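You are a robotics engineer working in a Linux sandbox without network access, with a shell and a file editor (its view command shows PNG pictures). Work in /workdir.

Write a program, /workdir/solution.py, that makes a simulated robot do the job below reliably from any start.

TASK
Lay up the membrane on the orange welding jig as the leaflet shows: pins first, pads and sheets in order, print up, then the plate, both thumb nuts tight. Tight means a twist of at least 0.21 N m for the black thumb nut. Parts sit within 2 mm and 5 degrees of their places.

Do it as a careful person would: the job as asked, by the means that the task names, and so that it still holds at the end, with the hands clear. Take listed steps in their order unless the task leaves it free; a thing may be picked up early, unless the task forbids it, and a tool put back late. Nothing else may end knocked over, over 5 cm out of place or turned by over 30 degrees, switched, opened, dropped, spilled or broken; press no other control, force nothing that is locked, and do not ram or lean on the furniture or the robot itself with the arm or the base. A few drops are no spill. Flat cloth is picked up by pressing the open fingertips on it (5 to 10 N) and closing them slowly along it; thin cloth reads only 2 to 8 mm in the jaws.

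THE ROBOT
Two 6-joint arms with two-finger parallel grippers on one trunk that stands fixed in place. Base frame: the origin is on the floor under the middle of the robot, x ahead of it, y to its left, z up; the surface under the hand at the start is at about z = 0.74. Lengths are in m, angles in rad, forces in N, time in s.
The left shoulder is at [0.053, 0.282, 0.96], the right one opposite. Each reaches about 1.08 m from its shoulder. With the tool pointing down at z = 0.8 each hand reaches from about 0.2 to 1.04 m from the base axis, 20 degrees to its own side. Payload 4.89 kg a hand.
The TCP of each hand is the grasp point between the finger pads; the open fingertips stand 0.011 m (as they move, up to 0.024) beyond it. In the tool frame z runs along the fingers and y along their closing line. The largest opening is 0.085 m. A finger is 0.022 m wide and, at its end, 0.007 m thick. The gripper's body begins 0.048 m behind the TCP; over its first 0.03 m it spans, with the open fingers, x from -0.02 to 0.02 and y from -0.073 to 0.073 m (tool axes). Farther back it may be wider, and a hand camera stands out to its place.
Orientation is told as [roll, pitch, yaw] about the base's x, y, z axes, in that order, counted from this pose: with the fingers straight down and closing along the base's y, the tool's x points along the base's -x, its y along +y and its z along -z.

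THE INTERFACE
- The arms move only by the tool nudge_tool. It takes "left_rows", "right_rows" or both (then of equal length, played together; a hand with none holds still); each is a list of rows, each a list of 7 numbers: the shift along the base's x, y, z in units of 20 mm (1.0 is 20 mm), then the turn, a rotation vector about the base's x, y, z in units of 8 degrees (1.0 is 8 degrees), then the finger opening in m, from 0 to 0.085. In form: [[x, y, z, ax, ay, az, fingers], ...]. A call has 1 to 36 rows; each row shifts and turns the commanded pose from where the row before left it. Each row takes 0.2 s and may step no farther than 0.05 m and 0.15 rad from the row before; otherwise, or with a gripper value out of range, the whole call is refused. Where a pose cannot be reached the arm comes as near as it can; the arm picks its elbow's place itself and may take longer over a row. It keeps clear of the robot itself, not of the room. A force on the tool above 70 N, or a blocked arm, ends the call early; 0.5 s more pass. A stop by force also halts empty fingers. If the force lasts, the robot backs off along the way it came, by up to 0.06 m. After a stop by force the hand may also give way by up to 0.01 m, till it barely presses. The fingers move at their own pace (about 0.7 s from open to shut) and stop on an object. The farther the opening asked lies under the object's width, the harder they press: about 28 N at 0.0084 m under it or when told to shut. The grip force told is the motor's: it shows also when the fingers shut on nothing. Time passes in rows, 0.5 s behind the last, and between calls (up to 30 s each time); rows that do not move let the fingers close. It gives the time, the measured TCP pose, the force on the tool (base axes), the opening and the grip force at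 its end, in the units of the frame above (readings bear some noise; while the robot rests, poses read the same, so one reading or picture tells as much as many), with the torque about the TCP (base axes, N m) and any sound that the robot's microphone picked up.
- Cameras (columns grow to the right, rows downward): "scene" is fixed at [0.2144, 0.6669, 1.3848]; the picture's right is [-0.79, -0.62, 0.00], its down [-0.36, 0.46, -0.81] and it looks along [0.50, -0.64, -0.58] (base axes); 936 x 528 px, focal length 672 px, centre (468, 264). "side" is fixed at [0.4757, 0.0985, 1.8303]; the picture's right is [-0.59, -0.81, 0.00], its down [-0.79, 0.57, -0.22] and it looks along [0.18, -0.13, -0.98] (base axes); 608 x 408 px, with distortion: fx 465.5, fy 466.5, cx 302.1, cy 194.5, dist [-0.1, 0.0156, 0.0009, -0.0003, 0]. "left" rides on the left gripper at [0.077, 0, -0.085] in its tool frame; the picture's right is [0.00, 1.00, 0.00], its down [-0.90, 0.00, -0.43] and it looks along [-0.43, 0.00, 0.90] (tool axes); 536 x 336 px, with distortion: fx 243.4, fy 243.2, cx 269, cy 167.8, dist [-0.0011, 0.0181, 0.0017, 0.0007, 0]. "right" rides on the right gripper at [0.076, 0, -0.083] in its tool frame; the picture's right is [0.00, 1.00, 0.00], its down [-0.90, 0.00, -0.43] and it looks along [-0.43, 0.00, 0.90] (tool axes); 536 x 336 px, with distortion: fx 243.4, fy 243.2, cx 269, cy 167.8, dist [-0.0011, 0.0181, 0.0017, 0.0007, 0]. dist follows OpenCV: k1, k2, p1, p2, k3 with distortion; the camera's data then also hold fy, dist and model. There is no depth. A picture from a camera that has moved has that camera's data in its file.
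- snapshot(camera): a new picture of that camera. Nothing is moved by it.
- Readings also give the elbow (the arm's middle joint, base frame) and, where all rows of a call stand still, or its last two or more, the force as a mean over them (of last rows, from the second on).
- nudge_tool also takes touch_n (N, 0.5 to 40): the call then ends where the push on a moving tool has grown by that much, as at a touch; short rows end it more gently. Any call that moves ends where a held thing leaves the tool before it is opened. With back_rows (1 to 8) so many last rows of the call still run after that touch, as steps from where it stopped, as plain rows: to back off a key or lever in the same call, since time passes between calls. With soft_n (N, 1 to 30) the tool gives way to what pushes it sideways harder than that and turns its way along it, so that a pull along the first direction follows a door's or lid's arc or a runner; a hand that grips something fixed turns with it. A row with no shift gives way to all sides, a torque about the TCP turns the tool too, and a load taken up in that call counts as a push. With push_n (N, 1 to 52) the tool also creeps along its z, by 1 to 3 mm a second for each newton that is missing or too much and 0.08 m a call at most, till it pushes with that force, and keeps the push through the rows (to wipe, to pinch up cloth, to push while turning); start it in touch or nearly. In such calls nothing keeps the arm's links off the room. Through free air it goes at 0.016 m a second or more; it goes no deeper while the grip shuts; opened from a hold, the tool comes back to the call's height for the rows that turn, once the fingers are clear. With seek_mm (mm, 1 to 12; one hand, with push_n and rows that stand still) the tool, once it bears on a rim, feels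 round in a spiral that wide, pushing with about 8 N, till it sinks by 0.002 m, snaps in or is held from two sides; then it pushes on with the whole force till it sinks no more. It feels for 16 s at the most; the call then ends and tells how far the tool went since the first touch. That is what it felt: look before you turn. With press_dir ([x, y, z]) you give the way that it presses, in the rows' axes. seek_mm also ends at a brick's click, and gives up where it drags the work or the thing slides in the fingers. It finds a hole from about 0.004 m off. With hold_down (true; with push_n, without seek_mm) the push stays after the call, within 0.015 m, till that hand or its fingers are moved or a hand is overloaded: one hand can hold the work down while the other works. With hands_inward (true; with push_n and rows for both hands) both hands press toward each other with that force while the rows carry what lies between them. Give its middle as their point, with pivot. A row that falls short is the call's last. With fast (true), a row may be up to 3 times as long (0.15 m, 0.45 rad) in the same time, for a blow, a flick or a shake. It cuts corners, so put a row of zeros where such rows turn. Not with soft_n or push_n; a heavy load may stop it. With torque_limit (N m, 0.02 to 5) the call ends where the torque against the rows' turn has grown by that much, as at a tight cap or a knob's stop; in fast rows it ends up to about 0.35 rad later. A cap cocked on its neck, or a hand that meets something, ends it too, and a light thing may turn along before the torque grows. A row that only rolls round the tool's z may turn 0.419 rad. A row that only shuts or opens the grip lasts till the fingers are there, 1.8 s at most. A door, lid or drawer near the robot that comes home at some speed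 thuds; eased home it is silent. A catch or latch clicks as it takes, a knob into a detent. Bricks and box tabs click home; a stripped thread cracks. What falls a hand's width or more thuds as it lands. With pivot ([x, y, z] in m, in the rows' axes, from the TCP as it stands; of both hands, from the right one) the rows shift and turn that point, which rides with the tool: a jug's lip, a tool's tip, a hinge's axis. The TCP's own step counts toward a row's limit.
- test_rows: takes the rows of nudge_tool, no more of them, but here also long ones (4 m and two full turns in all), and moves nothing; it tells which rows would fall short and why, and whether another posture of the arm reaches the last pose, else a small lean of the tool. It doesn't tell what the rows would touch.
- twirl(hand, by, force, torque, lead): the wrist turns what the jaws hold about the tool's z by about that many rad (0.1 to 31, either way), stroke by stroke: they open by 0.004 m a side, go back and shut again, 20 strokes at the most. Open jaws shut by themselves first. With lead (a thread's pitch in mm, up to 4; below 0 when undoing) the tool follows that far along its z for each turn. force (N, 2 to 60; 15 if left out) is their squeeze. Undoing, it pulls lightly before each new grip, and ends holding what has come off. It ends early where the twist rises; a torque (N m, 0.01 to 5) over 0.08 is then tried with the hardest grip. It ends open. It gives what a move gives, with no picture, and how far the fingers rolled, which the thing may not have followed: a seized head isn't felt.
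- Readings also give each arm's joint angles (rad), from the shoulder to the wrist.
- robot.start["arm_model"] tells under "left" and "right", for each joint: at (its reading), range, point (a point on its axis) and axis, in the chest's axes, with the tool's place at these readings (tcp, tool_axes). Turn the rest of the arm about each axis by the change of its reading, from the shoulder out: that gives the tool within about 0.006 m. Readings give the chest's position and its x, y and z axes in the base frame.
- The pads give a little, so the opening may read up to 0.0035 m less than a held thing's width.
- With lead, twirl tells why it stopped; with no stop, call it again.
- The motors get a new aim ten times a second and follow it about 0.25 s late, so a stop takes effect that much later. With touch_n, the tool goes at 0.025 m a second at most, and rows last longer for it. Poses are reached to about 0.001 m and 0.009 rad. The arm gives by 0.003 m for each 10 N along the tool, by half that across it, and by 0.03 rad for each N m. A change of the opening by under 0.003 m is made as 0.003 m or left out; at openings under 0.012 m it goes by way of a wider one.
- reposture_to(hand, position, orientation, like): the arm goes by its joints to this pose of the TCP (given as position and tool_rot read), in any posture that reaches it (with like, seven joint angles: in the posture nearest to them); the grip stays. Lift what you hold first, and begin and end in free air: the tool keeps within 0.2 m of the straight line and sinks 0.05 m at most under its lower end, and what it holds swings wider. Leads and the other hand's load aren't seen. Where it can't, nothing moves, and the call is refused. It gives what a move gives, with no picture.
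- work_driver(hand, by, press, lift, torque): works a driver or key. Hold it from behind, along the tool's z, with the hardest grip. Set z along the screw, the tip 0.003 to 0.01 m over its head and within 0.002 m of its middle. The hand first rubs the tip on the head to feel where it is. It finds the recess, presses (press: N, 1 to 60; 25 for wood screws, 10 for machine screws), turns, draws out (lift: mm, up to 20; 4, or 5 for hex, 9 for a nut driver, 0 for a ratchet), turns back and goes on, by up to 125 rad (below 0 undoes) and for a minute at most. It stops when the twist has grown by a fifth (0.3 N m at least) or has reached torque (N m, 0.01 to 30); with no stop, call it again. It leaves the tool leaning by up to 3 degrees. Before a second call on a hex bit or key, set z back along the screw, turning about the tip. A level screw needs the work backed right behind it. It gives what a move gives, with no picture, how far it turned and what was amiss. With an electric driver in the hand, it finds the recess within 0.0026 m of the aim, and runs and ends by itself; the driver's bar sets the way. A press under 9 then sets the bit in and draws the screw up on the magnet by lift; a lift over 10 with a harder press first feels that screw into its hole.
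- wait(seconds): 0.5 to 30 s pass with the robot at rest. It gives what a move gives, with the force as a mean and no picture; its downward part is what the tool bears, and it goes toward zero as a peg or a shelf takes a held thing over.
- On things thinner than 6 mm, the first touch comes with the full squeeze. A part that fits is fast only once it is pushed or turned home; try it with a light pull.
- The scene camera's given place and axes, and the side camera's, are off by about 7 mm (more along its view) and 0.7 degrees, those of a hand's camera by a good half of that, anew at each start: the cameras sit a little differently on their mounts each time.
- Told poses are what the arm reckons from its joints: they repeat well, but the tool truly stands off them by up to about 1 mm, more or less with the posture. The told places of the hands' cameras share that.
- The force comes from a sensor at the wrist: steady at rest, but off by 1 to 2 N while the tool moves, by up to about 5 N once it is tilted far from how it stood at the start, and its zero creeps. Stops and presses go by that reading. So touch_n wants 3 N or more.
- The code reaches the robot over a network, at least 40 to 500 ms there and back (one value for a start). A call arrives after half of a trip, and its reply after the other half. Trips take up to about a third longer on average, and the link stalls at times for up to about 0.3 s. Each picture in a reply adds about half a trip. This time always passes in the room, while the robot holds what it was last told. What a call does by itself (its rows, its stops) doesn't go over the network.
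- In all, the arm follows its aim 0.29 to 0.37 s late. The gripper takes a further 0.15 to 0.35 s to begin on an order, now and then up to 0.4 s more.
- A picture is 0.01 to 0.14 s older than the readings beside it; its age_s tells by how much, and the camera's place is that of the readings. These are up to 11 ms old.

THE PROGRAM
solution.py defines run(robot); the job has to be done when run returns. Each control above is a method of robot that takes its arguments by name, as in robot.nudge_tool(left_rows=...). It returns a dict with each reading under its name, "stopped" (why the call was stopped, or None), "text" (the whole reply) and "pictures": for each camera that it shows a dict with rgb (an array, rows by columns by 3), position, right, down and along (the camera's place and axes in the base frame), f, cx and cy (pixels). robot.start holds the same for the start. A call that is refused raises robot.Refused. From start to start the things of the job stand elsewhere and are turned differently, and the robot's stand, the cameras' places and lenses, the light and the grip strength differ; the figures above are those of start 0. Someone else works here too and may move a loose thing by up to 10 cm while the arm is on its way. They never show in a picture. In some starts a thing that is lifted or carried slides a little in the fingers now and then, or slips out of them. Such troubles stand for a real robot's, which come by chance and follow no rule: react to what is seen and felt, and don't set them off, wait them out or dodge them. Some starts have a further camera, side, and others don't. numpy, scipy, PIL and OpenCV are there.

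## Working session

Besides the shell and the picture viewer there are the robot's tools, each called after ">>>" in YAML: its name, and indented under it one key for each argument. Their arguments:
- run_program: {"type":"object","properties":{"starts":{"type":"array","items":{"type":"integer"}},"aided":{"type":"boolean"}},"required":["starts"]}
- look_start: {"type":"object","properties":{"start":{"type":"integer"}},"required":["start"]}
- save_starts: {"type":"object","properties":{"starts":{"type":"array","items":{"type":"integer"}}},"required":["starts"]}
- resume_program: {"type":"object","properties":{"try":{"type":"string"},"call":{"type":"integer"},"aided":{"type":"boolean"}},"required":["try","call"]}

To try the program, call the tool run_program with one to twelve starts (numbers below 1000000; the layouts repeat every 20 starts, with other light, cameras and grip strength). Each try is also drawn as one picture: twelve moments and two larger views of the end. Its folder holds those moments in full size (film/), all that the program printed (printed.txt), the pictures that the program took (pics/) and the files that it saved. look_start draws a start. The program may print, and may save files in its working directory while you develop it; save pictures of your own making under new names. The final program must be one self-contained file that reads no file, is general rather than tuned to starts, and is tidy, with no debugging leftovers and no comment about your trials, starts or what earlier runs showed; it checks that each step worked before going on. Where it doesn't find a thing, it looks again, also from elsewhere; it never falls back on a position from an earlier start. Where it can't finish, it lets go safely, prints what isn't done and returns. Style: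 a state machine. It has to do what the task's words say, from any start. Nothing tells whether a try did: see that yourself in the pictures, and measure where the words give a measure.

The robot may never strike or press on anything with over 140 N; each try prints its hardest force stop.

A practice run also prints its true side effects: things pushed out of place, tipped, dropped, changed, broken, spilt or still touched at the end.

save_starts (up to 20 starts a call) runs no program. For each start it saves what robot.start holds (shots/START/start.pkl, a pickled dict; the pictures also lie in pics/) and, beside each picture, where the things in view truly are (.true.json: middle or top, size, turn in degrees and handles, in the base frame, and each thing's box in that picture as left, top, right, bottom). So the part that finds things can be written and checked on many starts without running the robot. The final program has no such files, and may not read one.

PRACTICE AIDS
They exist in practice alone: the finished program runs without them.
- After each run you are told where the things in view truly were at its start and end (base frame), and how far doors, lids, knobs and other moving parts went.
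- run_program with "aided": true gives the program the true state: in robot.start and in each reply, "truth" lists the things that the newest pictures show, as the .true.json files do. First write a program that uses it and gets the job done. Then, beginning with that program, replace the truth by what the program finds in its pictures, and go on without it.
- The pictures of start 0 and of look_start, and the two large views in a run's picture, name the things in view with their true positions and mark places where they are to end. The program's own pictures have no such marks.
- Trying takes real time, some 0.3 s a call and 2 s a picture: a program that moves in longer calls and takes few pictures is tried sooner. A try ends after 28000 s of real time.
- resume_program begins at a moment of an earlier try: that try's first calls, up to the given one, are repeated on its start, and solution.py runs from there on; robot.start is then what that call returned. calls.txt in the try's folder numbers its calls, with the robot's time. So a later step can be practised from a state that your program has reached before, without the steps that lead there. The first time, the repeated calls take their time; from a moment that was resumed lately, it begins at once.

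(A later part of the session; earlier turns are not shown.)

```bash
cd /workdir; cat dev/src/e_bench.py dev/src/f_arm.py
```

```text
SURE_SCORE = 1.0        # for a new find: its pattern's score and its fit's together
FAIR_SCORE = 0.8        # the same, for a part that is hard to find
LEAST_SCORE = 0.38      # for the fit of a part where it is expected


class Bench:
    """What is known of the bench: the fixed things and the parts, each as a Box."""

    def __init__(self, jig):
        self.jig, self.height = jig, jig.p[2]
        self.fixed = [Box('jig', jig, BASE_SIZE), Box('jig', jig, BED_SIZE)]
        self.fixed += [Box('stud', jig * Pose((x, y, 0)), STUD_SIZE) for x, y in STUDS]
        self.edge = -np.inf     # x of its front edge, which is felt only if a part has to be slid
        self.parts = []
        self.doubts = []        # finds that a second look did not bear out
        self.whole = (jig.p[:2] + (0.075, 0), (0.345, 0.44))
        self.first_views, self.first_parts = [], []     # the bench as it was found

    def boxes(self, *but):
        """Everything but these boxes and kinds."""
        return [box for box in self.fixed + self.parts if box not in but and box.kind not in but]

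    def near(self, point, *but):
        """What a hand at work near a point might meet."""
        return [box for box in self.boxes(*but) if np.linalg.norm(box.middle - point) < 0.2 + max(box.size)]

    def supports(self):
        return [box for box in self.fixed + self.parts if box.kind in ('jig', 'holder', *LAYERS)]

    def of_kind(self, kind):
        return [box for box in self.fixed + self.parts if box.kind == kind and not box.placed]

    def missing(self, kind):
        return LEAFLET.count(kind) - sum(part.kind == kind for part in self.parts)

    def undisturbed(self, part):
        return any(map(part.coincides, self.first_parts))

    def ceiling(self):
        """A height that is clear of all but the leaflet."""
        return max(box.top for box in self.boxes('leaflet', 'wall')) + 0.012

    def forget(self, part):
        self.parts = [other for other in self.parts if other is not part]

    def update(self, views, area, wanted, least):
        """Check the loose parts against views of an area, and look for those missing.

        The wanted kind may have fallen, and a find of it counts from the least score on.
        """
        if not self.of_kind('leaflet'):
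            self.fixed += find_leaflet(views, area, self.height)
        if not self.of_kind('holder'):
            self.fixed += find_holder(views, area, self.height)
        for part in self.parts:
            inside = np.all(abs(part.middle[:2] - area[0]) < area[1])
            if inside and not part.placed and sum(view.shows(part.middle) for view in views) > 1:
                self.confirm(views, part)
        for kind in (*LAYERS, 'nut', 'pin'):
            if kind == 'nut' and not self.first_views:
                self.add_racks()
            if self.missing(kind):
                scans = (Scan, FallScan) if self.first_views and kind == wanted else (Scan,)
                guesses = [guess for scan in scans for guess in scan(self, views, area, kind).guesses()]
                self.choose_among(views, guesses, least if kind == wanted else SURE_SCORE)
        if not self.first_views:
            self.first_views, self.first_parts = views, [copy(part) for part in self.parts]

    def choose_among(self, views, guesses, least):
        """Take up the best of some guesses, each a score and a Box, for parts that are missing."""
        guesses = [(score + self.refit(views, part), part) for score, part in guesses]
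        guesses.sort(key=lambda guess: 0.3 * sum(map(guess[1].coincides, self.doubts)) - guess[0])
        for score, part in guesses:
            if score > least and self.missing(part.kind) and not any(map(part.coincides, self.parts)):
                self.parts.append(part)

    def confirm(self, views, part):
        """Correct a part's pose from views, or forget it if they do not show it."""
        shown = self.refit(views, part) > LEAST_SCORE
        if not shown:
            self.forget(part)
            self.doubts.append(part)
        return shown

    def refit(self, views, part):
        """Give a part the pose that agrees best with the views and with what it can rest on; returns the score."""
        if part.kind == 'pin' and part.pose.tilt > 0.6:     # it is hard to tell from grey things beside it
            beside = [box for box in self.near(part.middle, part, 'jig', 'wall')
                      if box.kind == 'rack' or not (box.covers(part.middle) or part.coincides(box))]
            views = [view.without(beside) for view in views if view.shows(part.middle)]
        best = -np.inf
        for score, pose in refit(views, part):
            guess = Box(part.kind, pose)
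            score -= 50 * self.bed_down(guess)
            if score > best:
                best, part.pose = score, guess.pose
        return best

    def carries(self, part):
        """Whether a part touches the bench itself."""
        return part.hull()[:, 2].min() < self.height + 0.002

    def ground(self, points):
        """The height of what is under each of these points."""
        return np.max([np.where(box.covers(points, -0.002), box.top, self.height)
                       for box in self.boxes(*PROFILES, 'leaflet', 'wall')], 0)

    def bed_down(self, part):
        """Bring a pin or nut that nearly rests to rest; returns how far a part floats or is sunk into the bench."""
        if part.kind in LAYERS:
            return max(self.height - part.corners()[:, 2].min() - 0.003, 0)
        propped = self.ground(part.hull()).max() > self.ground(part.middle)
        for tilt in (0, np.pi) if part.kind == 'nut' else (np.pi / 2,):
            if abs(part.pose.tilt - tilt) < (0.15 if propped else 0.35):
                part.pose = Box.about(part.kind, Pose.flat(*part.middle, part.pose.hinge).tipped(tilt)).pose
        tip = part.pose(part.size * UP)
        for bushing in self.jig([(*xy, BED_SIZE[2] - 0.005) for xy in BUSHINGS]) if part.kind == 'pin' else ():
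            if 0.0035 < np.hypot(*(tip - bushing)[:2]) < 0.012 and 0.024 < (tip - bushing)[2] < 0.032:
                axis = unit(tip - bushing)      # it is cocked in the bushing's mouth
                part.pose = Pose(tip - part.size[2] * axis, turn(np.cross(UP, axis)))
        hull = part.hull()
        gap = np.min(hull[:, 2] - self.ground(hull))
        if part.pose.tilt > 0.6 and abs(gap) < 0.005:
            part.pose = part.pose.shifted(-gap * UP)
        return max(gap - 0.003, self.height - hull[:, 2].min() - 0.003, 0)

    def add_racks(self):
        """A rack stands under each row of sheets: three bars on two low rails."""
        left = [part for part in self.parts if part.kind in LAYERS and part.kind != 'plate']
        while left:
            row = [part for part in left if abs(left[0].pose.inverse()(part.pose.p)[1]) < 0.1]
            left = [part for part in left if part not in row]
            middle = np.mean([part.pose.p for part in row], 0)
            frame = Pose.flat(*middle[:2], self.height, row[0].pose.yaw)
            half = max(abs(frame.inverse()(part.pose.p)[0]) for part in row) + RACK_OVERHANG
            self.fixed += [Box('rack', frame * Pose((0, y, 0)), (2 * half, 0.015, RACK_HEIGHT)) for y in RACK_BARS]
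            self.fixed += [Box('rack', frame * Pose((x * (half - 0.008), 0, 0)), (0.017, 0.16, 0.005)) for x in (-1, 1)]

    def seats(self, kind):
        """The free places for a part of this kind, as points in the jig's frame."""
        placed = [part for part in self.parts if part.placed]
        stack = BED_SIZE[2] + sum(part.size[2] for part in placed if part.kind in LAYERS)
        if kind in LAYERS:
            return [np.array([0, 0, stack])]
        points = [np.r_[xy, PIN_SEAT] for xy in BUSHINGS] if kind == 'pin' else [np.r_[xy, stack] for xy in STUDS]
        return [point for point in points
                if not any(part.kind == kind and part.covers(self.jig(point)) for part in placed)]

    def seat_under(self, part):
        """The free place that a part has found by itself, though it may not be right down; or None."""
        pose = self.jig.inverse() * part.pose
        turned = abs(pose.yaw) * part.size[1] / 2 if part.kind in LAYERS else 0.0
        for seat in self.seats(part.kind):
            if np.hypot(*(pose.p - seat)[:2]) + turned < 0.0035 and pose.p[2] < seat[2] + 0.016 and part.upright:
                return seat
        return None

    def spots(self, part):
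        """Free places on the bench in front of the jig, where either hand gets at a part."""
        points = [self.jig.p + (x, y, 0) for x in (-0.13, -0.16, -0.11, -0.19) for y in (0, 0.04, -0.04, 0.08, -0.08)]
        boxes = self.boxes(part)
        room = [min(gaps(Box(part.kind, Pose(point)).corners()[None], np.eye(3), boxes).min(), 0.05) for point in points]
        return [points[k] for k in np.argsort(-np.round(room, 2), kind='stable')[:5] if room[k] > 0.008]


# ---------------------------------------------------------------- the arms

class Link:
    """Calls the robot and keeps its latest readings."""

    def __init__(self, robot):
        self.robot = robot
        self.reply = robot.start

    def call(self, control, **arguments):
        try:
            reply = getattr(self.robot, control)(**arguments)
        except self.robot.Refused as refusal:
            raise Trouble(f'{control} was refused: {refusal}')
        if 'time_s' in reply:
            self.reply = reply
        return reply


class Arm:
    """One arm: its readings, its reach, its moves and its camera."""

    def __init__(self, link, name):
        self.link, self.name = link, name
        self.side = 1 if name == 'left' else -1
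        self.opening = min(self.width, WIDE_OPEN)
        self.aim = self.pose            # the commanded pose, from which the next rows count
        self.mounting = np.zeros(6)
        self.jig = None                 # the jig's pose as this arm reckons it
        start = link.robot.start
        model = start['arm_model'][name]
        point, across = np.array(model['point']), np.array(model['axis'][1])
        in_plane = point - np.outer(point @ across, across)
        self.shoulder = np.array(start['chest position']) + point[0]
        self.stretch = sum(np.linalg.norm(in_plane[a] - in_plane[b]) for a, b in ((3, 1), (4, 3)))
        self.offset = (point[6] - point[0]) @ across
        self.hand = (model['tcp'] - point[5]) @ model['tool_axes'][2]
        self.wrist = np.sqrt(np.sum((model['tcp'] - point[5]) ** 2) - self.hand ** 2)

    def reading(self, what):
        return np.array(self.link.reply[f'{self.name}_{what}'], float)

    @property
    def pose(self):
        R = Rotation.from_euler('xyz', self.reading('tool_rot')).as_matrix() @ FINGERS_DOWN
        return Pose(self.reading('position'), R)

    @property
    def width(self):
        return float(self.reading('gripper_width'))

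    def posture(self, tool):
        """With the tool at this pose: the reach to spare, the arm's heading and the wrist's roll."""
        wrist = tool.p - self.hand * tool.R[:, 2] - self.shoulder
        radius = max(np.hypot(*wrist[:2]), abs(self.offset) + 1e-3)
        heading = np.arctan2(wrist[1], wrist[0]) - np.arcsin(self.offset / radius)
        across = np.array([-np.sin(heading), np.cos(heading), 0.0])
        ahead = unit(np.cross(tool.R[:, 2], across))
        spare = self.stretch - np.linalg.norm(wrist - self.offset * across - self.wrist * ahead)
        return spare, heading, np.arctan2(-ahead @ tool.R[:, 1], -ahead @ tool.R[:, 0])

    def reaches(self, tool):
        spare, _, roll = self.posture(tool)
        x, y, _ = tool([(0, 0, 0), (0, 0, -self.hand), (0.09, 0, -0.09)]).T     # the TCP, the wrist and the camera
        out = np.hypot(x - self.shoulder[0], y - self.shoulder[1])[:2].min()
        clear = x.min() > NEAREST_X and out > NEAREST_REACH and np.all(y[:2] * self.side > -0.22)
        return clear and spare > 0.013 and abs(roll) < 2.9

    def leaning_out(self, tool, pivot):
        """The pose, leaned about a point by as much as it takes to reach it."""
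        axis = np.cross(unit((pivot - self.shoulder) * (1, 1, 0)), UP)
        for lean in np.arange(0, 0.9, 0.05):
            leaned = tool.swung(lean * axis, pivot)
            if self.posture(leaned)[0] > 0.014:
                break
        return leaned

    def path(self, poses, step):
        """Poses from one to the next in straight lines, with the wrist inside its range."""
        path = [poses[0]]
        for start, goal in zip(poses, poses[1:]):
            a, b = split_axes(start.R), split_axes(goal.R)
            for angles, pose in ((a, start), (b, goal)):
                heading = self.posture(pose)[1]
                angles[0] = heading + wrap(angles[0] - heading)
            turning = abs(b[0] - a[0]) + np.linalg.norm(b[1:] - a[1:])
            count = int(np.ceil(max(np.linalg.norm(goal.p - start.p) / step, turning / 0.145) - 1e-4))
            for share in np.arange(1, count + 1) / max(count, 1):
                angles = a + share * (b - a)
                path.append(Pose(start.p + share * (goal.p - start.p), tool_axes(angles[0], angles[1:])))
        return path

    def call(self, control, aim=None, **arguments):
        """Make a call that moves this arm, and follow where its commanded pose has got to."""
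        reply = self.link.call(control, **arguments)
        arrived = aim and not reply['stopped'] and aim.near(self.pose, 0.0018, 0.012)
        self.aim = aim.toward(self.pose, 0.3) if arrived else self.pose
        return reply

    def move(self, *poses, opening=None, step=0.04, rest=1, **options):
        """Go through poses and rest for some rows; returns why it was stopped, or None."""
        if opening is not None:
            self.opening = float(np.clip(opening, 0.0, WIDE_OPEN))
        path = self.path([self.aim, *poses], step)
        path += [path[-1]] * rest
        for first in range(0, len(path) - 1, 36):
            part = path[first:first + 37]
            rows = [[*((b.p - a.p) / 0.02).tolist(),
                     *(turn_vector(b.R @ a.R.T) / np.radians(8)).tolist(), self.opening]
                    for a, b in zip(part, part[1:])]
            stopped = self.call('nudge_tool', part[-1], **{f'{self.name}_rows': rows}, **options)['stopped']
            if stopped:
                return stopped
        return None

    def go(self, *poses, **options):
        """A move through free air."""
        stopped = self.move(*poses, **options)
        if stopped or not self.pose.near(poses[-1], 0.008, 0.05):
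            raise Trouble(f'the {self.name} arm was {stopped or "unable to reach its aim"}')

    def settle(self, goal):
        """Go to a pose nearby, as exactly as the steps of the joints allow."""
        for _ in range(4):
            if self.pose.near(goal, 0.0007, 0.006):
                break
            self.go(goal)

    def advance(self, shift, touch):
        """Go by a shift, at last very slowly, or up to a touch; returns how much of the way is left."""
        goal = self.aim.shifted(shift)
        ends = [goal.shifted(-left * unit(shift)) for left in np.linspace(0.009, 0, 8) if left < np.linalg.norm(shift)]
        self.move(*ends, step=0.003, touch_n=touch)
        return (goal.p - self.pose.p) @ unit(shift)

    def lower(self, z, touch):
        """Go straight down to a height, or to a touch; returns how far above that height it ended."""
        return self.advance(min(z - self.aim.p[2], -1e-4) * UP, touch)

    def jaws(self, opening):
        self.move(opening=opening, rest=3)

    def look(self, opening=None):
        """A picture, blind where the fingers are, or where they would be at this opening."""
        picture = self.link.call('snapshot', camera=self.name)['pictures'][self.name]
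        return View(picture, self.pose, opening or self.width, self.mounting)
```

```bash
cd /workdir; cat dev/src/g_plan.py
```

```text
# ---------------------------------------------------------------- planning a grip

@dataclass
class Hold:
    """How a kind of part is held."""
    room: tuple         # by how much the jaws are wider than the part as they come, the roomiest first
    squeeze: float      # by how much they are asked to be narrower than it
    contact: float      # height of the contact over its underside
    depths: tuple       # how far the fingertips go under the contact, when straight and when leaning


HOLDS = {'pin': Hold((0.014, 0.006), 0.006, 0.019, (0.004, 0.008)),
         'nut': Hold((0.015, 0.008), 0.006, 0.012, (0.007, 0.010)),
         'plate': Hold((0.014, 0.008), 0.010, 0.006, (0.004, 0.0045))}
SHEET_HOLD = Hold((0.014, 0.008), 0.004, 0.0, (0.008, 0.008))
LEAST_DEPTH = 0.0036        # the fingertips are chamfered
LEANS = (0.0, 0.2, 0.35, 0.5, 0.65, 0.8, 0.95)
YAWS = degrees(0, 360, 10)


@dataclass(eq=False)
class Plan:
    part: Box
    grip: Pose = None       # the tool in the part's frame
    width: float = None     # of the part between the jaws
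    cost: float = 0.0
    rest: float = None      # the tilt at which the part is set down on the bench, unless it goes onto the jig
    pressing: bool = False  # whether the fingertips have to press on what the part lies on
    way: np.ndarray = field(default_factory=UP.copy)    # from where the fingers come
    arm: Arm = None
    opening: float = None
    start: Pose = None      # of the part
    goal: Pose = None
    held: Pose = None       # the grip as last seen

    @property
    def hold(self):
        return HOLDS.get(self.part.kind, SHEET_HOLD)

    @property
    def tool(self):
        """The tool's pose as it takes the part."""
        return self.start * self.grip


def pinch(width, depth, lean):
    """A tool that shuts along x on the origin, its fingertips this much lower. Its camera is toward y, and uppermost."""
    R = turn((lean, 0, 0)) @ tool_axes(-np.pi / 2)
    slope = max(np.tan(lean), 1e-6)
    chord = (-depth * slope, min(depth / slope, FINGER_WIDTH / np.cos(lean) - depth * slope))
    lowest_corner = np.array([0, -np.mean(chord), -depth])
    return Pose(lowest_corner + FINGER_WIDTH / 2 * R[:, 0] - fingertip(width) * R[:, 2], R)


def pinches(hold, width):
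    """Each pinch that may hold a part, with its lean and how much worse it is than the best."""
    for lean in LEANS:
        full = hold.depths[1 if lean else 0]
        for depth in {max(share * full, LEAST_DEPTH) for share in (1, 0.7, 0.45)}:
            yield pinch(width, depth, lean), lean, 2 * lean + 1.5 * (1 - depth / full)


def layer_grips(part):
    """A layer is taken by its long edges, best with most of it in view of the camera.

    Where one of these edges is higher than the other, the jaws may also stay level.
    """
    width, _, thickness = part.size
    heavy = part.kind == 'plate'
    offsets = np.linspace(-0.08, 0.08, 9) if heavy else np.r_[np.arange(-0.111, 0.11, 0.011), 0.114]
    slope = np.arcsin(part.pose.R[2, 0])
    for roll in (0.0, slope) if 0.1 < abs(slope) < 0.6 else (0.0,):
        middle = Pose(thickness / 2 * UP, turn((0, roll, 0)))
        cosine, sine = np.cos(roll), abs(np.sin(roll))
        plan = Plan(part, width=width * cosine + thickness * sine, way=(part.pose * middle).R[:, 2])
        contact = plan.hold.contact - thickness + (thickness * cosine - width * sine) / 2
        for end, offset in product((0, np.pi), offsets):
            frame = middle * Pose.flat(0, 0, contact, end) * Pose((0, offset, 0))
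            cost = 30 * abs(offset) if heavy else 10 * abs(offset - 0.021)
            cost += 1000 * max(abs(offset) - 0.05, 0) ** 2 + 20 * sine
            for tool, _, penalty in pinches(plan.hold, plan.width):
                yield replace(plan, grip=frame * tool, cost=cost + penalty)
            if part.kind == 'pad':
                yield replace(plan, grip=frame * pinch(plan.width, -0.0012, 0.0), cost=cost + 4, pressing=True)


def round_grips(part, lying):
    """A pin or nut goes onto the jig only from a straight grip; else it is set down, and righted step by step."""
    plan, tilt = Plan(part), part.pose.tilt
    if part.kind == 'nut':
        rests = [rest for rest in (0.0, np.pi / 2, np.pi) if -0.5 < tilt - rest < 2.0]
    else:
        rests = [0.0] if tilt < 0.6 else [0.0, np.pi / 2] if lying else [np.pi / 2]
    manners = [(part.size[0], plan.hold.contact, end, rests) for end in (0, np.pi)[:1 if part.upright else 2]]
    if part.kind == 'pin' and tilt > 1.2:       # between its two ends
        manners += [(part.size[2], part.size[2] / 2, end, [np.pi / 2]) for end in (np.pi / 2, -np.pi / 2)]
    for width, height, end, rests in manners:
        frame = Pose(height * UP).tipped(0 if part.upright else -tilt) * Pose.flat(0, 0, 0, end)
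        for tool, lean, penalty in pinches(plan.hold, width):
            if part.upright and not lean:
                yield replace(plan, grip=frame * tool, width=width, cost=penalty)
            for rest, side in product(rests, (0.0,) if lean else (0.0, -0.007, 0.007)):
                cost = 10 + 6 * rest + penalty + 100 * abs(side) + (width != part.size[0])
                yield replace(plan, grip=frame * tool.shifted((0, side, 0)), width=width, cost=cost, rest=rest)


def starts(part):
    """The poses that a part may be taken to have, each with a penalty: the jaws turn it into line as they shut."""
    if part.kind == 'plate':
        return [(part.pose.nudged((0, 0, abs(cant) * part.size[0] / 2, 0, cant, 0)), 12 * abs(cant))
                for cant in (0.0, -0.04, 0.04, -0.07, 0.07)]
    if part.kind in LAYERS:
        return [(part.pose, 0.0)]
    tilt = 0.0 if part.upright else part.pose.tilt
    skews = (0.0, -0.3, 0.3, -0.6, 0.6, -0.9, 0.9) if tilt > 0.6 else (0.0,)
    hinges = [(yaw, 0.0) for yaw in YAWS] if np.sin(tilt) < 0.1 else [(part.pose.hinge + a, 12 * abs(a)) for a in skews]
    return [(Box.about(part.kind, Pose.flat(*part.middle, hinge).tipped(tilt)).pose, cost) for hinge, cost in hinges]


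def slides(part, on_bench):
    """Ways to slide a layer, each as the point that is pressed and the layer's poses on the way.

    Pressed in the middle it goes straight, and pressed near one end it swings about the other.
    Up on other things it goes only a little way along its length.
    """
    pose, (_, length, thickness) = part.pose, part.size
    for heading in pose.yaw + degrees(90, 450, 30 if on_bench else 180):
        ahead = np.array([np.cos(heading), np.sin(heading), 0.0])
        yield (0, 0, thickness), [pose.shifted(far * ahead) for far in np.arange(0, 0.3 if on_bench else 0.04, 0.005)]
    for end, sense in product((-1, 1), (-1, 1)) if on_bench else ():
        pivot = pose((0, -end * length / 2, 0))
        yield (0, end * 0.095, thickness), [pose.swung(sense * angle * UP, pivot) for angle in degrees(0, 120, 2)]


def outset(point, poses):
    """The first places that the pressed point of a slide goes through."""
    return np.array([pose(point) for pose in poses[:5]])


class Planner:
    """Chooses the arm, the grip and the goal for a part."""

    def __init__(self, bench):
        self.bench = bench
        self.failures = set()   # plans that did not work in this step
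        self.strokes = []       # how the slides so far set out; a layer that one has left in place gets another

    def aloft(self, tool, load=None):
        """The pose, raised until the hand and its load (a Box in the tool's frame, which may sag) are clear."""
        points = hand_solids(tool, 0.02).reshape(-1, 3)
        if load is not None:
            points = np.vstack([points, tool(load.corners()) - 0.08 * load.size[1] * UP])
        return tool.shifted(max(self.bench.ceiling() - points[:, 2].min(), 0) * UP)

    def cost(self, arm, tool, openings, boxes, way=UP):
        """How awkward it is to come down to a pose and to have these openings there; infinite if it cannot be done."""
        if not arm.reaches(tool):
            return np.inf
        solids = np.vstack([hand_solids(tool, opening) for opening in openings])
        heights = solids[..., 2].min(1) - self.bench.height
        meets_bench = np.any((heights < 0.0005) & (solids[..., 0].max(1) > self.bench.edge - 0.008))
        if meets_bench or not arm.reaches(tool.shifted(max(STUD_SIZE[2] + 0.025 - heights.min(), 0) * UP)):
            return np.inf
        solids = np.vstack([solids, *(hand_solids(tool, openings[0]) + rise * way for rise in (0.02, 0.05))])
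        room = gaps(solids, tool.R, boxes) if boxes else np.ones(1)
        if room.min() < 0.0005:
            return np.inf
        wanted = np.array([0.03 if box.kind in ('leaflet', 'wall') else 0.01 for box in boxes])
        spare, _, roll = arm.posture(tool)
        return np.sum(np.maximum(1 - room / wanted, 0) ** 2) + 0.03 * roll ** 2 + 0.3 * max(1 - spare / 0.08, 0)

    def goals(self, plan):
        """Where the part may go: its free places on the jig, or spots on the bench."""
        part = plan.part
        if plan.rest is None:
            yaws = [0.0] if part.kind in LAYERS else YAWS
            return [plan.arm.jig * Pose.flat(*seat, yaw) for seat in self.bench.seats(part.kind) for yaw in yaws]
        resting = Box.about(part.kind, Pose().tipped(plan.rest))
        part_low = resting.hull()[:, 2].min()
        hand_low = hand_solids(resting.pose * plan.grip, plan.width)[..., 2].min() - 0.001
        low = np.clip(hand_low, part_low - 0.007, part_low)
        yaws = (0.0, np.pi) if plan.rest == np.pi / 2 else YAWS[::3]
        return [Pose.flat(*spot - low * UP, yaw) * resting.pose for spot in self.bench.spots(part) for yaw in yaws]

    def with_start(self, plan):
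        """The plan with the least awkward way to take the part."""
        boxes, hull = self.bench.near(plan.part.middle, plan.part), plan.part.hull()
        options = []
        for (start, penalty), (rank, room) in product(starts(plan.part), enumerate(plan.hold.room)):
            tool = start * plan.grip
            opening = round(2 * abs((hull - tool.p) @ tool.R[:, 1]).max() + room, 3)
            penalty += 0.3 * rank + sum(0.5 * (failure.arm is plan.arm) + 3 * tool.near(failure.tool, 0.005, 0.12)
                                        for failure in self.failures)
            cost = plan.cost + penalty + self.cost(plan.arm, tool, (opening, plan.width), boxes, plan.way)
            options.append(replace(plan, start=start, opening=opening, cost=cost))
        return min(options, key=lambda option: option.cost)

    def with_goal(self, plan):
        """The plan with the least awkward goal."""
        stack = [part for part in self.bench.parts if part.placed and part.kind in LAYERS]
        boxes = self.bench.near(self.bench.jig.p, plan.part, *stack)
        options = [replace(plan, cost=np.inf)]
        for goal in self.goals(plan):
            cost = self.cost(plan.arm, goal * plan.grip, (plan.width + plan.hold.room[-1], plan.width), boxes)
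            options.append(replace(plan, goal=goal, cost=plan.cost + cost + 3 * np.linalg.norm(goal.p - plan.start.p)))
        return min(options, key=lambda option: option.cost)

    def plan(self, part, arms):
        """The best plan for one of these arms; its cost is infinite if there is none."""
        lying = self.bench.carries(part) and abs(part.pose.tilt - np.pi / 2) < 0.05
        grips = layer_grips(part) if part.kind in LAYERS else round_grips(part, lying)
        best = Plan(part, cost=np.inf)
        for grip, arm in product(sorted(grips, key=lambda grip: grip.cost), arms):
            if grip.cost < best.cost:
                plan = self.with_start(replace(grip, arm=arm))
                if plan.cost < best.cost:
                    best = min(best, self.with_goal(plan), key=lambda option: option.cost)
        return best

    def free_slides(self, part):
        """Each slide that meets nothing, with how awkwardly the layer then lies.

        Any layer wants room round it; a sheet on the bench has to end with one end over the front edge.
        """
        boxes, on_bench = self.bench.boxes(part), self.bench.carries(part)
        for point, poses in slides(part, on_bench):
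            if any(abs(outset(point, poses) - stroke).max() < 0.004 for stroke in self.strokes):
                continue
            rooms = [gaps(Box(part.kind, pose).corners()[None], pose.R, boxes) for pose in poses]
            for count, (pose, room) in enumerate(zip(poses, rooms), 1):
                inside = min(pose.p[0], pose(point)[0]) - self.bench.edge
                if np.any(room < np.minimum(rooms[0], 0.004) - 0.001) or inside < 0.03:
                    break
                cost = -min(room.min(), 0.03) + (1e-4 if on_bench else -1e-3) * count
                if on_bench and part.kind in SHEETS:
                    cost += pose.p[0] + 0.3 * abs(pose.R[1, 1])
                if count > 4:
                    yield cost, point, poses[:count]

    def slide(self, part, arms):
        """The arm, the poses of its shut fingers and the layer's last pose, for the best slide."""
        boxes = self.bench.boxes(part)
        for _, point, poses in sorted(self.free_slides(part), key=lambda option: option[0]):
            for spin, arm in product(degrees(0, 360, 90), arms):
                tools = [Pose(pose(point) + fingertip(0.0) * UP, tool_axes(pose.yaw + spin)) for pose in poses]
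                if all(self.cost(arm, tool.shifted(0.003 * UP), (0.0,), boxes) < np.inf for tool in tools[::-1]):
                    self.strokes.append(outset(point, poses))
                    return arm, tools, poses[-1]
        raise Trouble(f'the {part.kind} can be neither gripped nor slid')
```

```bash
cd /workdir; cat dev/src/h_job.py
```

```text
# ---------------------------------------------------------------- the job

# Where a hand looks from, for the left hand: its place relative to the jig and its yaw or pitch.
CALIBRATION_LOOKS = (((0, 0, 0.135), 0.0), ((0, -0.07, 0.125), np.pi / 2), ((0, 0, 0.16), -0.8),
                     ((0, 0.07, 0.125), -np.pi / 2), ((0, 0.10, 0.095), -np.pi / 2))
SURVEY_LOOKS = (((-0.15, 0.09, 0.20), 0.0), ((0.0, 0.09, 0.20), 0.0), ((0.14, 0.09, 0.19), 0.0),
                ((0.22, 0.30, 0.20), -0.3), ((0.14, 0.30, 0.19), 0.0), ((0.0, 0.30, 0.20), 0.0),
                ((-0.15, 0.30, 0.20), 0.0))
SURVEY_SHIFTS = ((0, 0, 0), (0.03, -0.07, -0.02), (-0.06, 0.05, -0.02))
SEARCH_LOOKS = ((0.07, 0.05), (-0.02, 0.05), (-0.11, 0.05), (-0.11, -0.05), (-0.02, -0.05), (0.07, -0.05))
GATE = 0.25                 # how far along the jig's axis a layer is still clear of the studs
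THREAD_PITCH_MM = 1.25
TIGHT_TORQUE = 0.40         # N m; 0.21 are asked for, and single readings may overstate the twist
SLIP_TORQUE = 0.33          # N m; a nut also counts as tight if weak jaws slip on it at this reading
MOST_TRIES = 16             # in one step of the leaflet


class Job:
    """The state machine. Each state is a method that returns the next state, or None at the end."""

    def __init__(self, robot):
        self.link = Link(robot)
        self.arms = [Arm(self.link, 'left'), Arm(self.link, 'right')]
        self.bench = self.planner = self.plan = None
        self.step = 0           # how many steps of the leaflet are done
        self.tries = self.surveys = 0
        self.holding = False
        self.focus = None       # the place to look at if there is trouble
        self.lost = {}          # for each kind, where one last left the jaws
        self.failed = None      # the state that had trouble last

    def run(self):
        state = self.find_jig
        while state:
            try:
                state = state()
            except (Trouble, ValueError, cv2.error) as trouble:
                print(f'{state.__name__}: {trouble}')
                self.tries += 1
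                self.failed = state
                state = None if state == self.finish else self.finish if state == self.recover else self.recover
        if self.step < len(LEAFLET):
            print('Not done:', ', '.join(LEAFLET[self.step:]))

    # ------------------------------------------------------------ getting about

    def load(self, arm):
        """What the arm holds, as a Box in its tool's frame."""
        if self.holding and arm is self.plan.arm:
            return Box(self.plan.part.kind, self.plan.held.inverse())
        return None

    def aloft(self, arm, tool):
        return self.planner.aloft(tool, self.load(arm))

    def travel(self, arm, goal, opening=None):
        """Rise over the things on the bench, go round the leaflet if need be, and end at goal."""
        ends = [self.aloft(arm, pose) for pose in (arm.aim, goal)]
        tall = self.bench.of_kind('leaflet') + self.bench.of_kind('wall')
        load = self.load(arm)

        def room(pose):
            solids = [*hand_solids(pose, WIDE_OPEN), *([pose(load.corners())] if load else [])]
            return gaps(np.array(solids), pose.R, tall).min() if tall else 1.0

        wanted = min(0.02, *(room(pose) - 0.002 for pose in ends))
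        for back in (0.0, 0.08, 0.16, 0.24):
            way = [ends[0], *(pose.shifted((-back, 0, 0)) for pose in ends), ends[1]]
            if all(room(pose) > wanted for pose in arm.path(way, 0.02)):
                break
        else:
            raise Trouble('there is no way past the leaflet')
        if opening is not None and ends[0].p[2] > arm.aim.p[2] + 0.002:
            arm.go(ends[0])
        arm.go(*way, goal, opening=opening, step=0.025 if load else 0.045)

    def park(self, arm):
        goal = Pose((0.46, 0.47 * arm.side + self.bench.jig.p[1] / 2, self.bench.height + 0.24), tool_axes(0))
        if np.linalg.norm(arm.pose.p - goal.p) > 0.02:
            self.travel(arm, goal)

    def use(self, arm):
        """Make room for this arm."""
        for other in self.arms:
            if other is not arm:
                self.park(other)

    def arms_near(self, point):
        return sorted(self.arms, key=lambda arm: abs(arm.pose.p[1] - point[1]))

    def looks(self, arm, poses, at=None):
        """Views from as many of these poses as the arm gets to; it leans about a point to reach far ones."""
        self.use(arm)
        views = []
        for pose in poses:
            pose = self.aloft(arm, arm.leaning_out(pose, pose.p if at is None else at))
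            if self.planner.cost(arm, pose, (WIDE_OPEN,), self.bench.boxes()) < np.inf:
                self.travel(arm, pose, WIDE_OPEN)
                views.append(arm.look())
        return views

    def take_in(self, views, area):
        """Bring the bench up to date; the longer a step takes, the fainter a find may be."""
        self.bench.update(views, area, LEAFLET[self.step], np.interp(self.tries, (2, 8), (SURE_SCORE, FAIR_SCORE)))

    def feel(self, arm, point, force=4.0, reach=0.004):
        """How much higher than a point the end of a shut finger meets something."""
        axes = tool_axes(np.copysign(np.pi / 2, split_axes(arm.aim.R)[0]))
        touch = Pose(point + fingertip(0.0) * UP + 0.004 * axes[:, 1], axes)
        self.travel(arm, touch.shifted((reach + 0.025) * UP), 0.0)
        higher = arm.lower(touch.p[2] - reach, force) - reach
        arm.go(self.aloft(arm, arm.aim))
        return higher

    # ------------------------------------------------------------ states: getting to know the bench

    def find_jig(self):
        views = []
        for x, y, z, pitch in ((0.56, 0.22, 0.28, 0.0), (0.60, 0.18, 0.34, -0.3), (0.50, 0.30, 0.34, -0.15)):
            for arm in self.arms:
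                arm.go(Pose((x, y * arm.side, BENCH + z), tool_axes(0, (0, pitch))), opening=WIDE_OPEN)
                views.append(arm.look())
            jig = find_jig(views, ((0.65, 0), (0.4, 0.5)), BENCH)
            if jig:
                self.bench = Bench(jig)
                self.planner = Planner(self.bench)
                return self.calibrate
        raise Trouble('the jig is not in sight')

    def calibrate(self):
        """Each arm feels the height of the jig's bed, and fits the jig and its camera's mounting."""
        rough = self.bench.jig
        for arm in self.arms:
            arm.mounting = np.zeros(6)
            views = self.looks(arm, [Pose(rough.p + np.multiply(place, (1, arm.side, 1)), tool_axes(yaw * arm.side))
                                     for place, yaw in CALIBRATION_LOOKS])
            higher = self.feel(arm, rough(BED_SIZE[2] * UP), reach=0.015)
            fit = fit_jig(views, rough.shifted(higher * UP))
            if abs(higher) > 0.013 or fit.share < 0.7:
                raise Trouble(f'the {arm.name} arm cannot make out the jig')
            arm.jig, arm.mounting = fit.pose, fit.mounting
        left, right = (arm.jig for arm in self.arms)
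        self.bench = Bench(Pose((left.p + right.p) / 2, left.R))
        self.planner = Planner(self.bench)
        return self.survey

    def survey(self):
        """Both hands look over the whole bench, each time from other places."""
        origin = self.bench.jig.p
        shift = SURVEY_SHIFTS[self.surveys % len(SURVEY_SHIFTS)]
        self.surveys += 1
        views = []
        for arm in self.arms_near(origin):
            views += self.looks(arm, [Pose(origin + np.add(place, shift) * (1, arm.side, 1), tool_axes(0, (0, pitch)))
                                      for place, pitch in SURVEY_LOOKS])
        self.take_in(views, self.bench.whole)
        return self.choose

    def search(self):
        """Look round the place of the last trouble."""
        kind, (x, y, _) = LEAFLET[self.step], self.focus
        spin = Pose.flat(x, y, self.bench.height + 0.15, 0.25 * (self.tries % 3 - 1))
        poses = [spin * Pose((*place, 0), FINGERS_DOWN) for place in SEARCH_LOOKS]
        views = self.looks(self.arms_near(self.focus)[0], poses)
        self.take_in(views, ((x, y), (0.25 if kind in LAYERS else 0.14,) * 2))
        return self.survey if self.bench.missing(kind) else self.choose

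    # ------------------------------------------------------------ states: taking a part

    def choose(self):
        """Take a part that the next step calls for: one that has strayed, else the handiest."""
        if self.step == len(LEAFLET) or self.tries > MOST_TRIES:
            return self.finish
        self.tries += 1
        kind = LEAFLET[self.step]
        parts = sorted(self.bench.of_kind(kind), key=self.bench.undisturbed)
        self.focus = parts[0].middle if parts else self.lost.get(kind)
        seat = self.bench.seat_under(parts[0]) if parts and kind != 'nut' else None
        check = self.check_pin if kind == 'pin' else self.check_layer
        if seat is not None and self.failed != check:
            arm = self.arms_near(self.focus)[0]
            self.use(arm)
            self.plan = Plan(parts[0], arm=arm, goal=arm.jig * Pose(seat))
            return check
        plans = [self.planner.plan(part, self.arms) for part in parts]
        self.plan = min(plans, key=lambda plan: plan.cost + 100 * self.bench.undisturbed(plan.part), default=None)
        if plans and self.plan.cost < np.inf:
            return self.inspect
        if plans and kind in (*SHEETS, 'plate'):        # the silicone pads cling
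            return self.slide if self.bench.edge > 0 else self.find_edge
        raise Trouble(f'no {kind} can be gripped' if parts else f'no {kind} is in sight')

    def find_edge(self):
        """Feel where the bench ends in front."""
        arm = self.arms_near(self.focus)[0]
        self.use(arm)
        off, on = NEAREST_X, self.bench.jig.p[0] - 0.15
        while on - off > 0.005:
            x = (on + off) / 2
            met = self.feel(arm, np.array([x, 0.0, self.bench.height]), reach=0.006) > -0.003
            off, on = (off, x) if met else (x, on)
        self.bench.edge = on
        return self.slide

    def slide(self):
        """Press the fingertips on a layer that cannot be gripped, and draw it to a better place."""
        part = self.plan.part
        arm, tools, end = self.planner.slide(part, self.arms_near(part.middle))
        self.use(arm)
        self.travel(arm, tools[0].shifted(0.025 * UP), 0.0)
        arm.lower(tools[0].p[2] - 0.006, 4.0)
        arm.move(rest=4, push_n=8)
        arm.move(*(tool.shifted(arm.aim.p - tools[0].p) for tool in tools), push_n=8)
        arm.go(self.aloft(arm, arm.aim))
        part.pose, self.focus = end, end.p
        return self.search

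    def inspect(self):
        """Look at the part from close by, and plan the grip anew on what is seen."""
        arm, part = self.plan.arm, self.plan.part
        self.focus = part.middle
        poses = [self.plan.tool.nudged((x, y, -0.075, 0, 0, 0)) for x, y in ((-0.05, 0.03), (-0.01, -0.04), (0, 0))]
        if not self.bench.confirm(self.looks(arm, poses, part.middle), part):
            raise Trouble(f'the {part.kind} is not where it seemed to be')
        self.plan = self.planner.plan(part, [arm])
        return self.pick if self.plan.cost < np.inf else self.choose

    def pick(self):
        plan = self.plan
        arm, part, way, tool = plan.arm, plan.part, plan.way, plan.tool
        rise = (part.hull() @ way).max() + 0.006 - (hand_solids(tool, plan.width) @ way).min()
        above = tool.shifted(rise * way)
        self.travel(arm, self.aloft(arm, above), plan.opening)
        arm.go(above)
        arm.settle(above)
        if arm.advance(-rise * way, 5.0) > 0.0015:
            raise Trouble(f'the fingers met something on their way to the {part.kind}')
        if plan.pressing:
            arm.move(rest=5, push_n=3)
            arm.move(opening=plan.width - plan.hold.squeeze, rest=6, push_n=3)
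        arm.jaws(plan.width - plan.hold.squeeze)
        self.holding, plan.held = True, plan.grip
        self.check_hold()
        seat = self.bench.seat_under(part) if part.kind == 'nut' else None
        if seat is not None:
            plan.goal = arm.jig * Pose(seat)
            return self.tighten
        if plan.rest is not None:
            return self.set_down
        return {'pin': self.insert_pin, 'nut': self.start_nut}.get(part.kind, self.carry_layer)

    def grips_part(self):
        return abs(self.plan.arm.width - self.plan.width) < 0.002

    def check_hold(self):
        if not self.grips_part():
            raise Trouble(f'the {self.plan.part.kind} is not in the jaws')

    def carry(self, tool):
        """Lift the part gently, and bring it over a pose of the tool."""
        arm = self.plan.arm
        arm.go(self.aloft(arm, arm.aim), step=0.012)
        self.check_hold()
        self.travel(arm, self.aloft(arm, tool))

    def look_at_grip(self):
        """See how the part sits in the jaws; they hide a pin."""
        self.check_hold()
        plan = self.plan
        kind = plan.part.kind
        if kind != 'pin':
            view = plan.arm.look(0.075)
            if kind == 'nut':
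                fit = fit_nut([view], view.tool * plan.held.inverse(), (0.0005, 0.002, 0.0003, 0, 0, 0))
            else:
                fit = fit_held_layer(view, kind, plan.held)
            if fit.share > 0.45:
                plan.held = fit.pose.inverse() * view.tool

    def held_pose(self):
        """The pose of the part in the jaws, in the jig's frame."""
        arm = self.plan.arm
        return arm.jig.inverse() * arm.pose * self.plan.held.inverse()

    def let_go(self, pose):
        """Open the jaws and rise; the part is then reckoned to be at this pose."""
        plan = self.plan
        self.holding, plan.part.pose, self.focus = False, pose, pose.p
        plan.arm.jaws(plan.width + plan.hold.room[-1])
        plan.arm.go(self.aloft(plan.arm, plan.arm.aim), step=0.015)

    def set_down(self):
        """Put the part where it can be gripped anew."""
        plan = self.plan
        tool = plan.goal * plan.grip
        self.carry(tool)
        plan.arm.go(tool.shifted(0.015 * UP))
        plan.arm.lower(tool.p[2] - 0.002, 3.5)
        self.check_hold()
        self.let_go(plan.goal)
        return self.choose

    # ------------------------------------------------------------ states: fitting a part

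    def tool_for(self, pose):
        """The tool's pose that puts the part in the jaws at a pose in the jig's frame."""
        plan = self.plan
        tool = plan.arm.jig * pose * plan.held
        if self.planner.cost(plan.arm, tool, (plan.width,), self.bench.boxes(plan.part)) == np.inf:
            raise Trouble(f'the {plan.part.kind} sits too crookedly in the jaws')
        return tool

    def align(self, height):
        """Hold the part over its place with its underside at this height, going by what the camera sees."""
        plan = self.plan
        goal = plan.arm.jig.inverse() * plan.goal
        goal.p[2] = height
        for _ in range(4):
            self.look_at_grip()
            miss = goal.inverse() * self.held_pose()
            if np.hypot(*miss.p[:2]) + abs(miss.yaw) * plan.part.size[1] / 2 < 0.0008 and miss.near(Pose(), 0.002, 0.025):
                return
            tool = self.tool_for(goal)
            plan.arm.go(tool)
            plan.arm.settle(tool)

    def sink(self, height, touch, slack):
        """Lower a pin or nut to a height on the jig, feeling round for the hole if it stops short by more than a slack."""
        arm = self.plan.arm
        arm.lower(arm.pose.p[2] + height - self.held_pose().p[2], touch)
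        self.check_hold()
        if self.held_pose().p[2] > height + slack:
            arm.move(rest=3, push_n=10, seek_mm=4)
        if self.held_pose().p[2] > height + slack:
            raise Trouble(f'the {self.plan.part.kind} does not go home')

    def insert_pin(self):
        plan = self.plan
        self.carry(plan.goal * plan.grip)
        self.align(BED_SIZE[2] + 0.004)
        self.sink(PIN_SEAT - 0.002, 6.0, 0.006)
        self.let_go(plan.goal)
        return self.check_pin

    def check_pin(self):
        if abs(self.feel(self.plan.arm, self.plan.goal(SIZES['pin'][2] * UP))) > 0.002:
            raise Trouble('the pin is not felt in its bushing')
        return self.next_step

    def carry_layer(self):
        """From a rack, a layer is kept low over the bars and then over the jig's axis, so that it cannot fall far."""
        plan = self.plan
        arm, start = plan.arm, self.held_pose()
        if plan.part.kind == 'plate' or abs(start.p[1]) < GATE - 0.02 or not start.near(Pose(start.p), 1, 0.2):
            self.carry(plan.goal * plan.grip)
            return self.lay_layer
        x, y, z = start.p + 0.03 * UP
        gate = np.copysign(GATE, y)
        way = (Pose((x, y, z), start.R), Pose((x, gate, z)), Pose((0, gate, z)))
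        arm.go(*(arm.jig * pose * plan.held for pose in way), step=0.02)
        self.look_at_grip()
        arm.go(*(self.tool_for(Pose((0, y, STUD_SIZE[2] + 0.026))) for y in (gate, 0)), step=0.025)
        return self.lay_layer

    def lay_layer(self):
        """Lower the layer over the studs until the fingertips are just above the stack, and let it settle."""
        plan = self.plan
        arm = plan.arm
        for _ in range(4):
            self.align(STUD_SIZE[2] + 0.005)
            above = arm.aim
            tips = hand_solids(arm.pose, plan.width)[..., 2].min()
            lowest = min(tips - 0.0015, arm.jig(self.held_pose().p)[2] + 0.001)
            arm.lower(arm.pose.p[2] + plan.goal.p[2] - lowest, 6.0)
            self.look_at_grip()
            if self.held_pose()([(*stud, 0) for stud in STUDS])[:, 2].max() < STUD_SIZE[2] - 0.006:
                self.let_go(plan.goal)
                return self.check_layer
            arm.go(above.shifted(0.01 * UP), step=0.012)
        raise Trouble(f'the {plan.part.kind} does not go over the studs')

    def check_layer(self):
        """See that the layer is uppermost, and feel that it lies flat; press it down where it does not."""
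        arm, part, goal = self.plan.arm, self.plan.part, self.plan.goal
        top = goal.shifted(part.size[2] * UP)
        if part.kind != 'pad':
            over = Pose(goal.p + 0.09 * UP, tool_axes(np.copysign(np.pi / 2, split_axes(arm.aim.R)[0])))
            views = self.looks(arm, [over.nudged((0.035, 0, 0, 0, 0, 0))], goal.p)
            if not any(shows_on_top(view, part.kind, LEAFLET[self.step - 1], top) for view in views):
                raise Trouble(f'the {part.kind} is not seen on the stack')
        for y in (0, -0.055, 0.055, 0, 0.055, -0.055, 0):
            higher = self.feel(arm, top((0, y, 0)), 8.0 if y else 4.0)
            if abs(higher) < 0.0013 and not y:
                return self.next_step
            if not -0.002 < higher < 0.012:
                break
        raise Trouble(f'the {part.kind} does not lie flat on the stack')

    def start_nut(self):
        self.carry(self.plan.goal * self.plan.grip)
        self.align(STUD_SIZE[2] + 0.004)
        self.sink(STUD_SIZE[2] - 0.009, 4.0, 0.007)
        return self.tighten

    def tighten(self):
        plan = self.plan
        self.holding, plan.part.pose, self.focus = False, plan.goal, plan.goal.p
        for _ in range(4):
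            self.tries += 1
            reply = plan.arm.call('twirl', hand=plan.arm.name, by=31, lead=THREAD_PITCH_MM, torque=TIGHT_TORQUE)
            slip = re.search(r'slip, at about (\d+\.?\d*) N m', reply['text'])
            if 'rose to the torque' in reply['text'] or slip and float(slip[1]) >= SLIP_TORQUE:
                self.let_go(plan.goal)
                return self.check_nut
        raise Trouble('the nut does not get tight')

    def check_nut(self):
        if abs(self.feel(self.plan.arm, self.plan.goal((0, 0, SIZES['nut'][2])))) > 0.002:
            raise Trouble('the nut is not felt down on the plate')
        return self.next_step

    def next_step(self):
        self.plan.part.pose, self.plan.part.placed = self.plan.goal, True
        print(f'Step {self.step + 1} is done: {self.plan.part.kind}')
        self.step += 1
        self.tries, self.failed, self.planner.failures = 0, None, set()
        return self.choose

    # ------------------------------------------------------------ states: trouble and the end

    def recover(self):
        """Free the hand, and find out anew where things are."""
        plan = self.plan
        if plan and plan.start:
            self.planner.failures.add(plan)
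        if self.holding:
            plan.arm.jaws(plan.arm.opening)
            if self.grips_part():
                return self.release if self.failed == self.set_down else self.put_back
            self.bench.forget(plan.part)
            self.let_go(plan.arm.pose * plan.held.inverse())
            self.lost[plan.part.kind] = self.focus
        if self.tries > MOST_TRIES:
            return self.finish
        if not all(arm.jig for arm in self.arms):
            return self.calibrate if self.bench else self.find_jig
        return self.survey if self.focus is None or self.failed == self.search else self.search

    def put_back(self):
        """A layer goes back to where it was, and a pin or nut to a free spot."""
        plan = self.plan
        aside = self.planner.with_goal(replace(plan, rest=0.0)) if plan.part.kind in PROFILES else None
        plan.goal = aside.goal if aside and aside.cost < np.inf else plan.start
        return self.set_down

    def release(self):
        """Put the part down on whatever is under it."""
        plan = self.plan
        arm = plan.arm
        arm.lower(arm.pose.p[2] + self.bench.height - arm.pose(self.load(arm).corners())[:, 2].min(), 3.5)
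        self.bench.forget(plan.part)
        self.let_go(arm.pose * plan.held.inverse())
        return self.recover

    def finish(self):
        if self.bench:
            for arm in self.arms:
                self.park(arm)
        return None


def run(robot):
    Job(robot).run()
```

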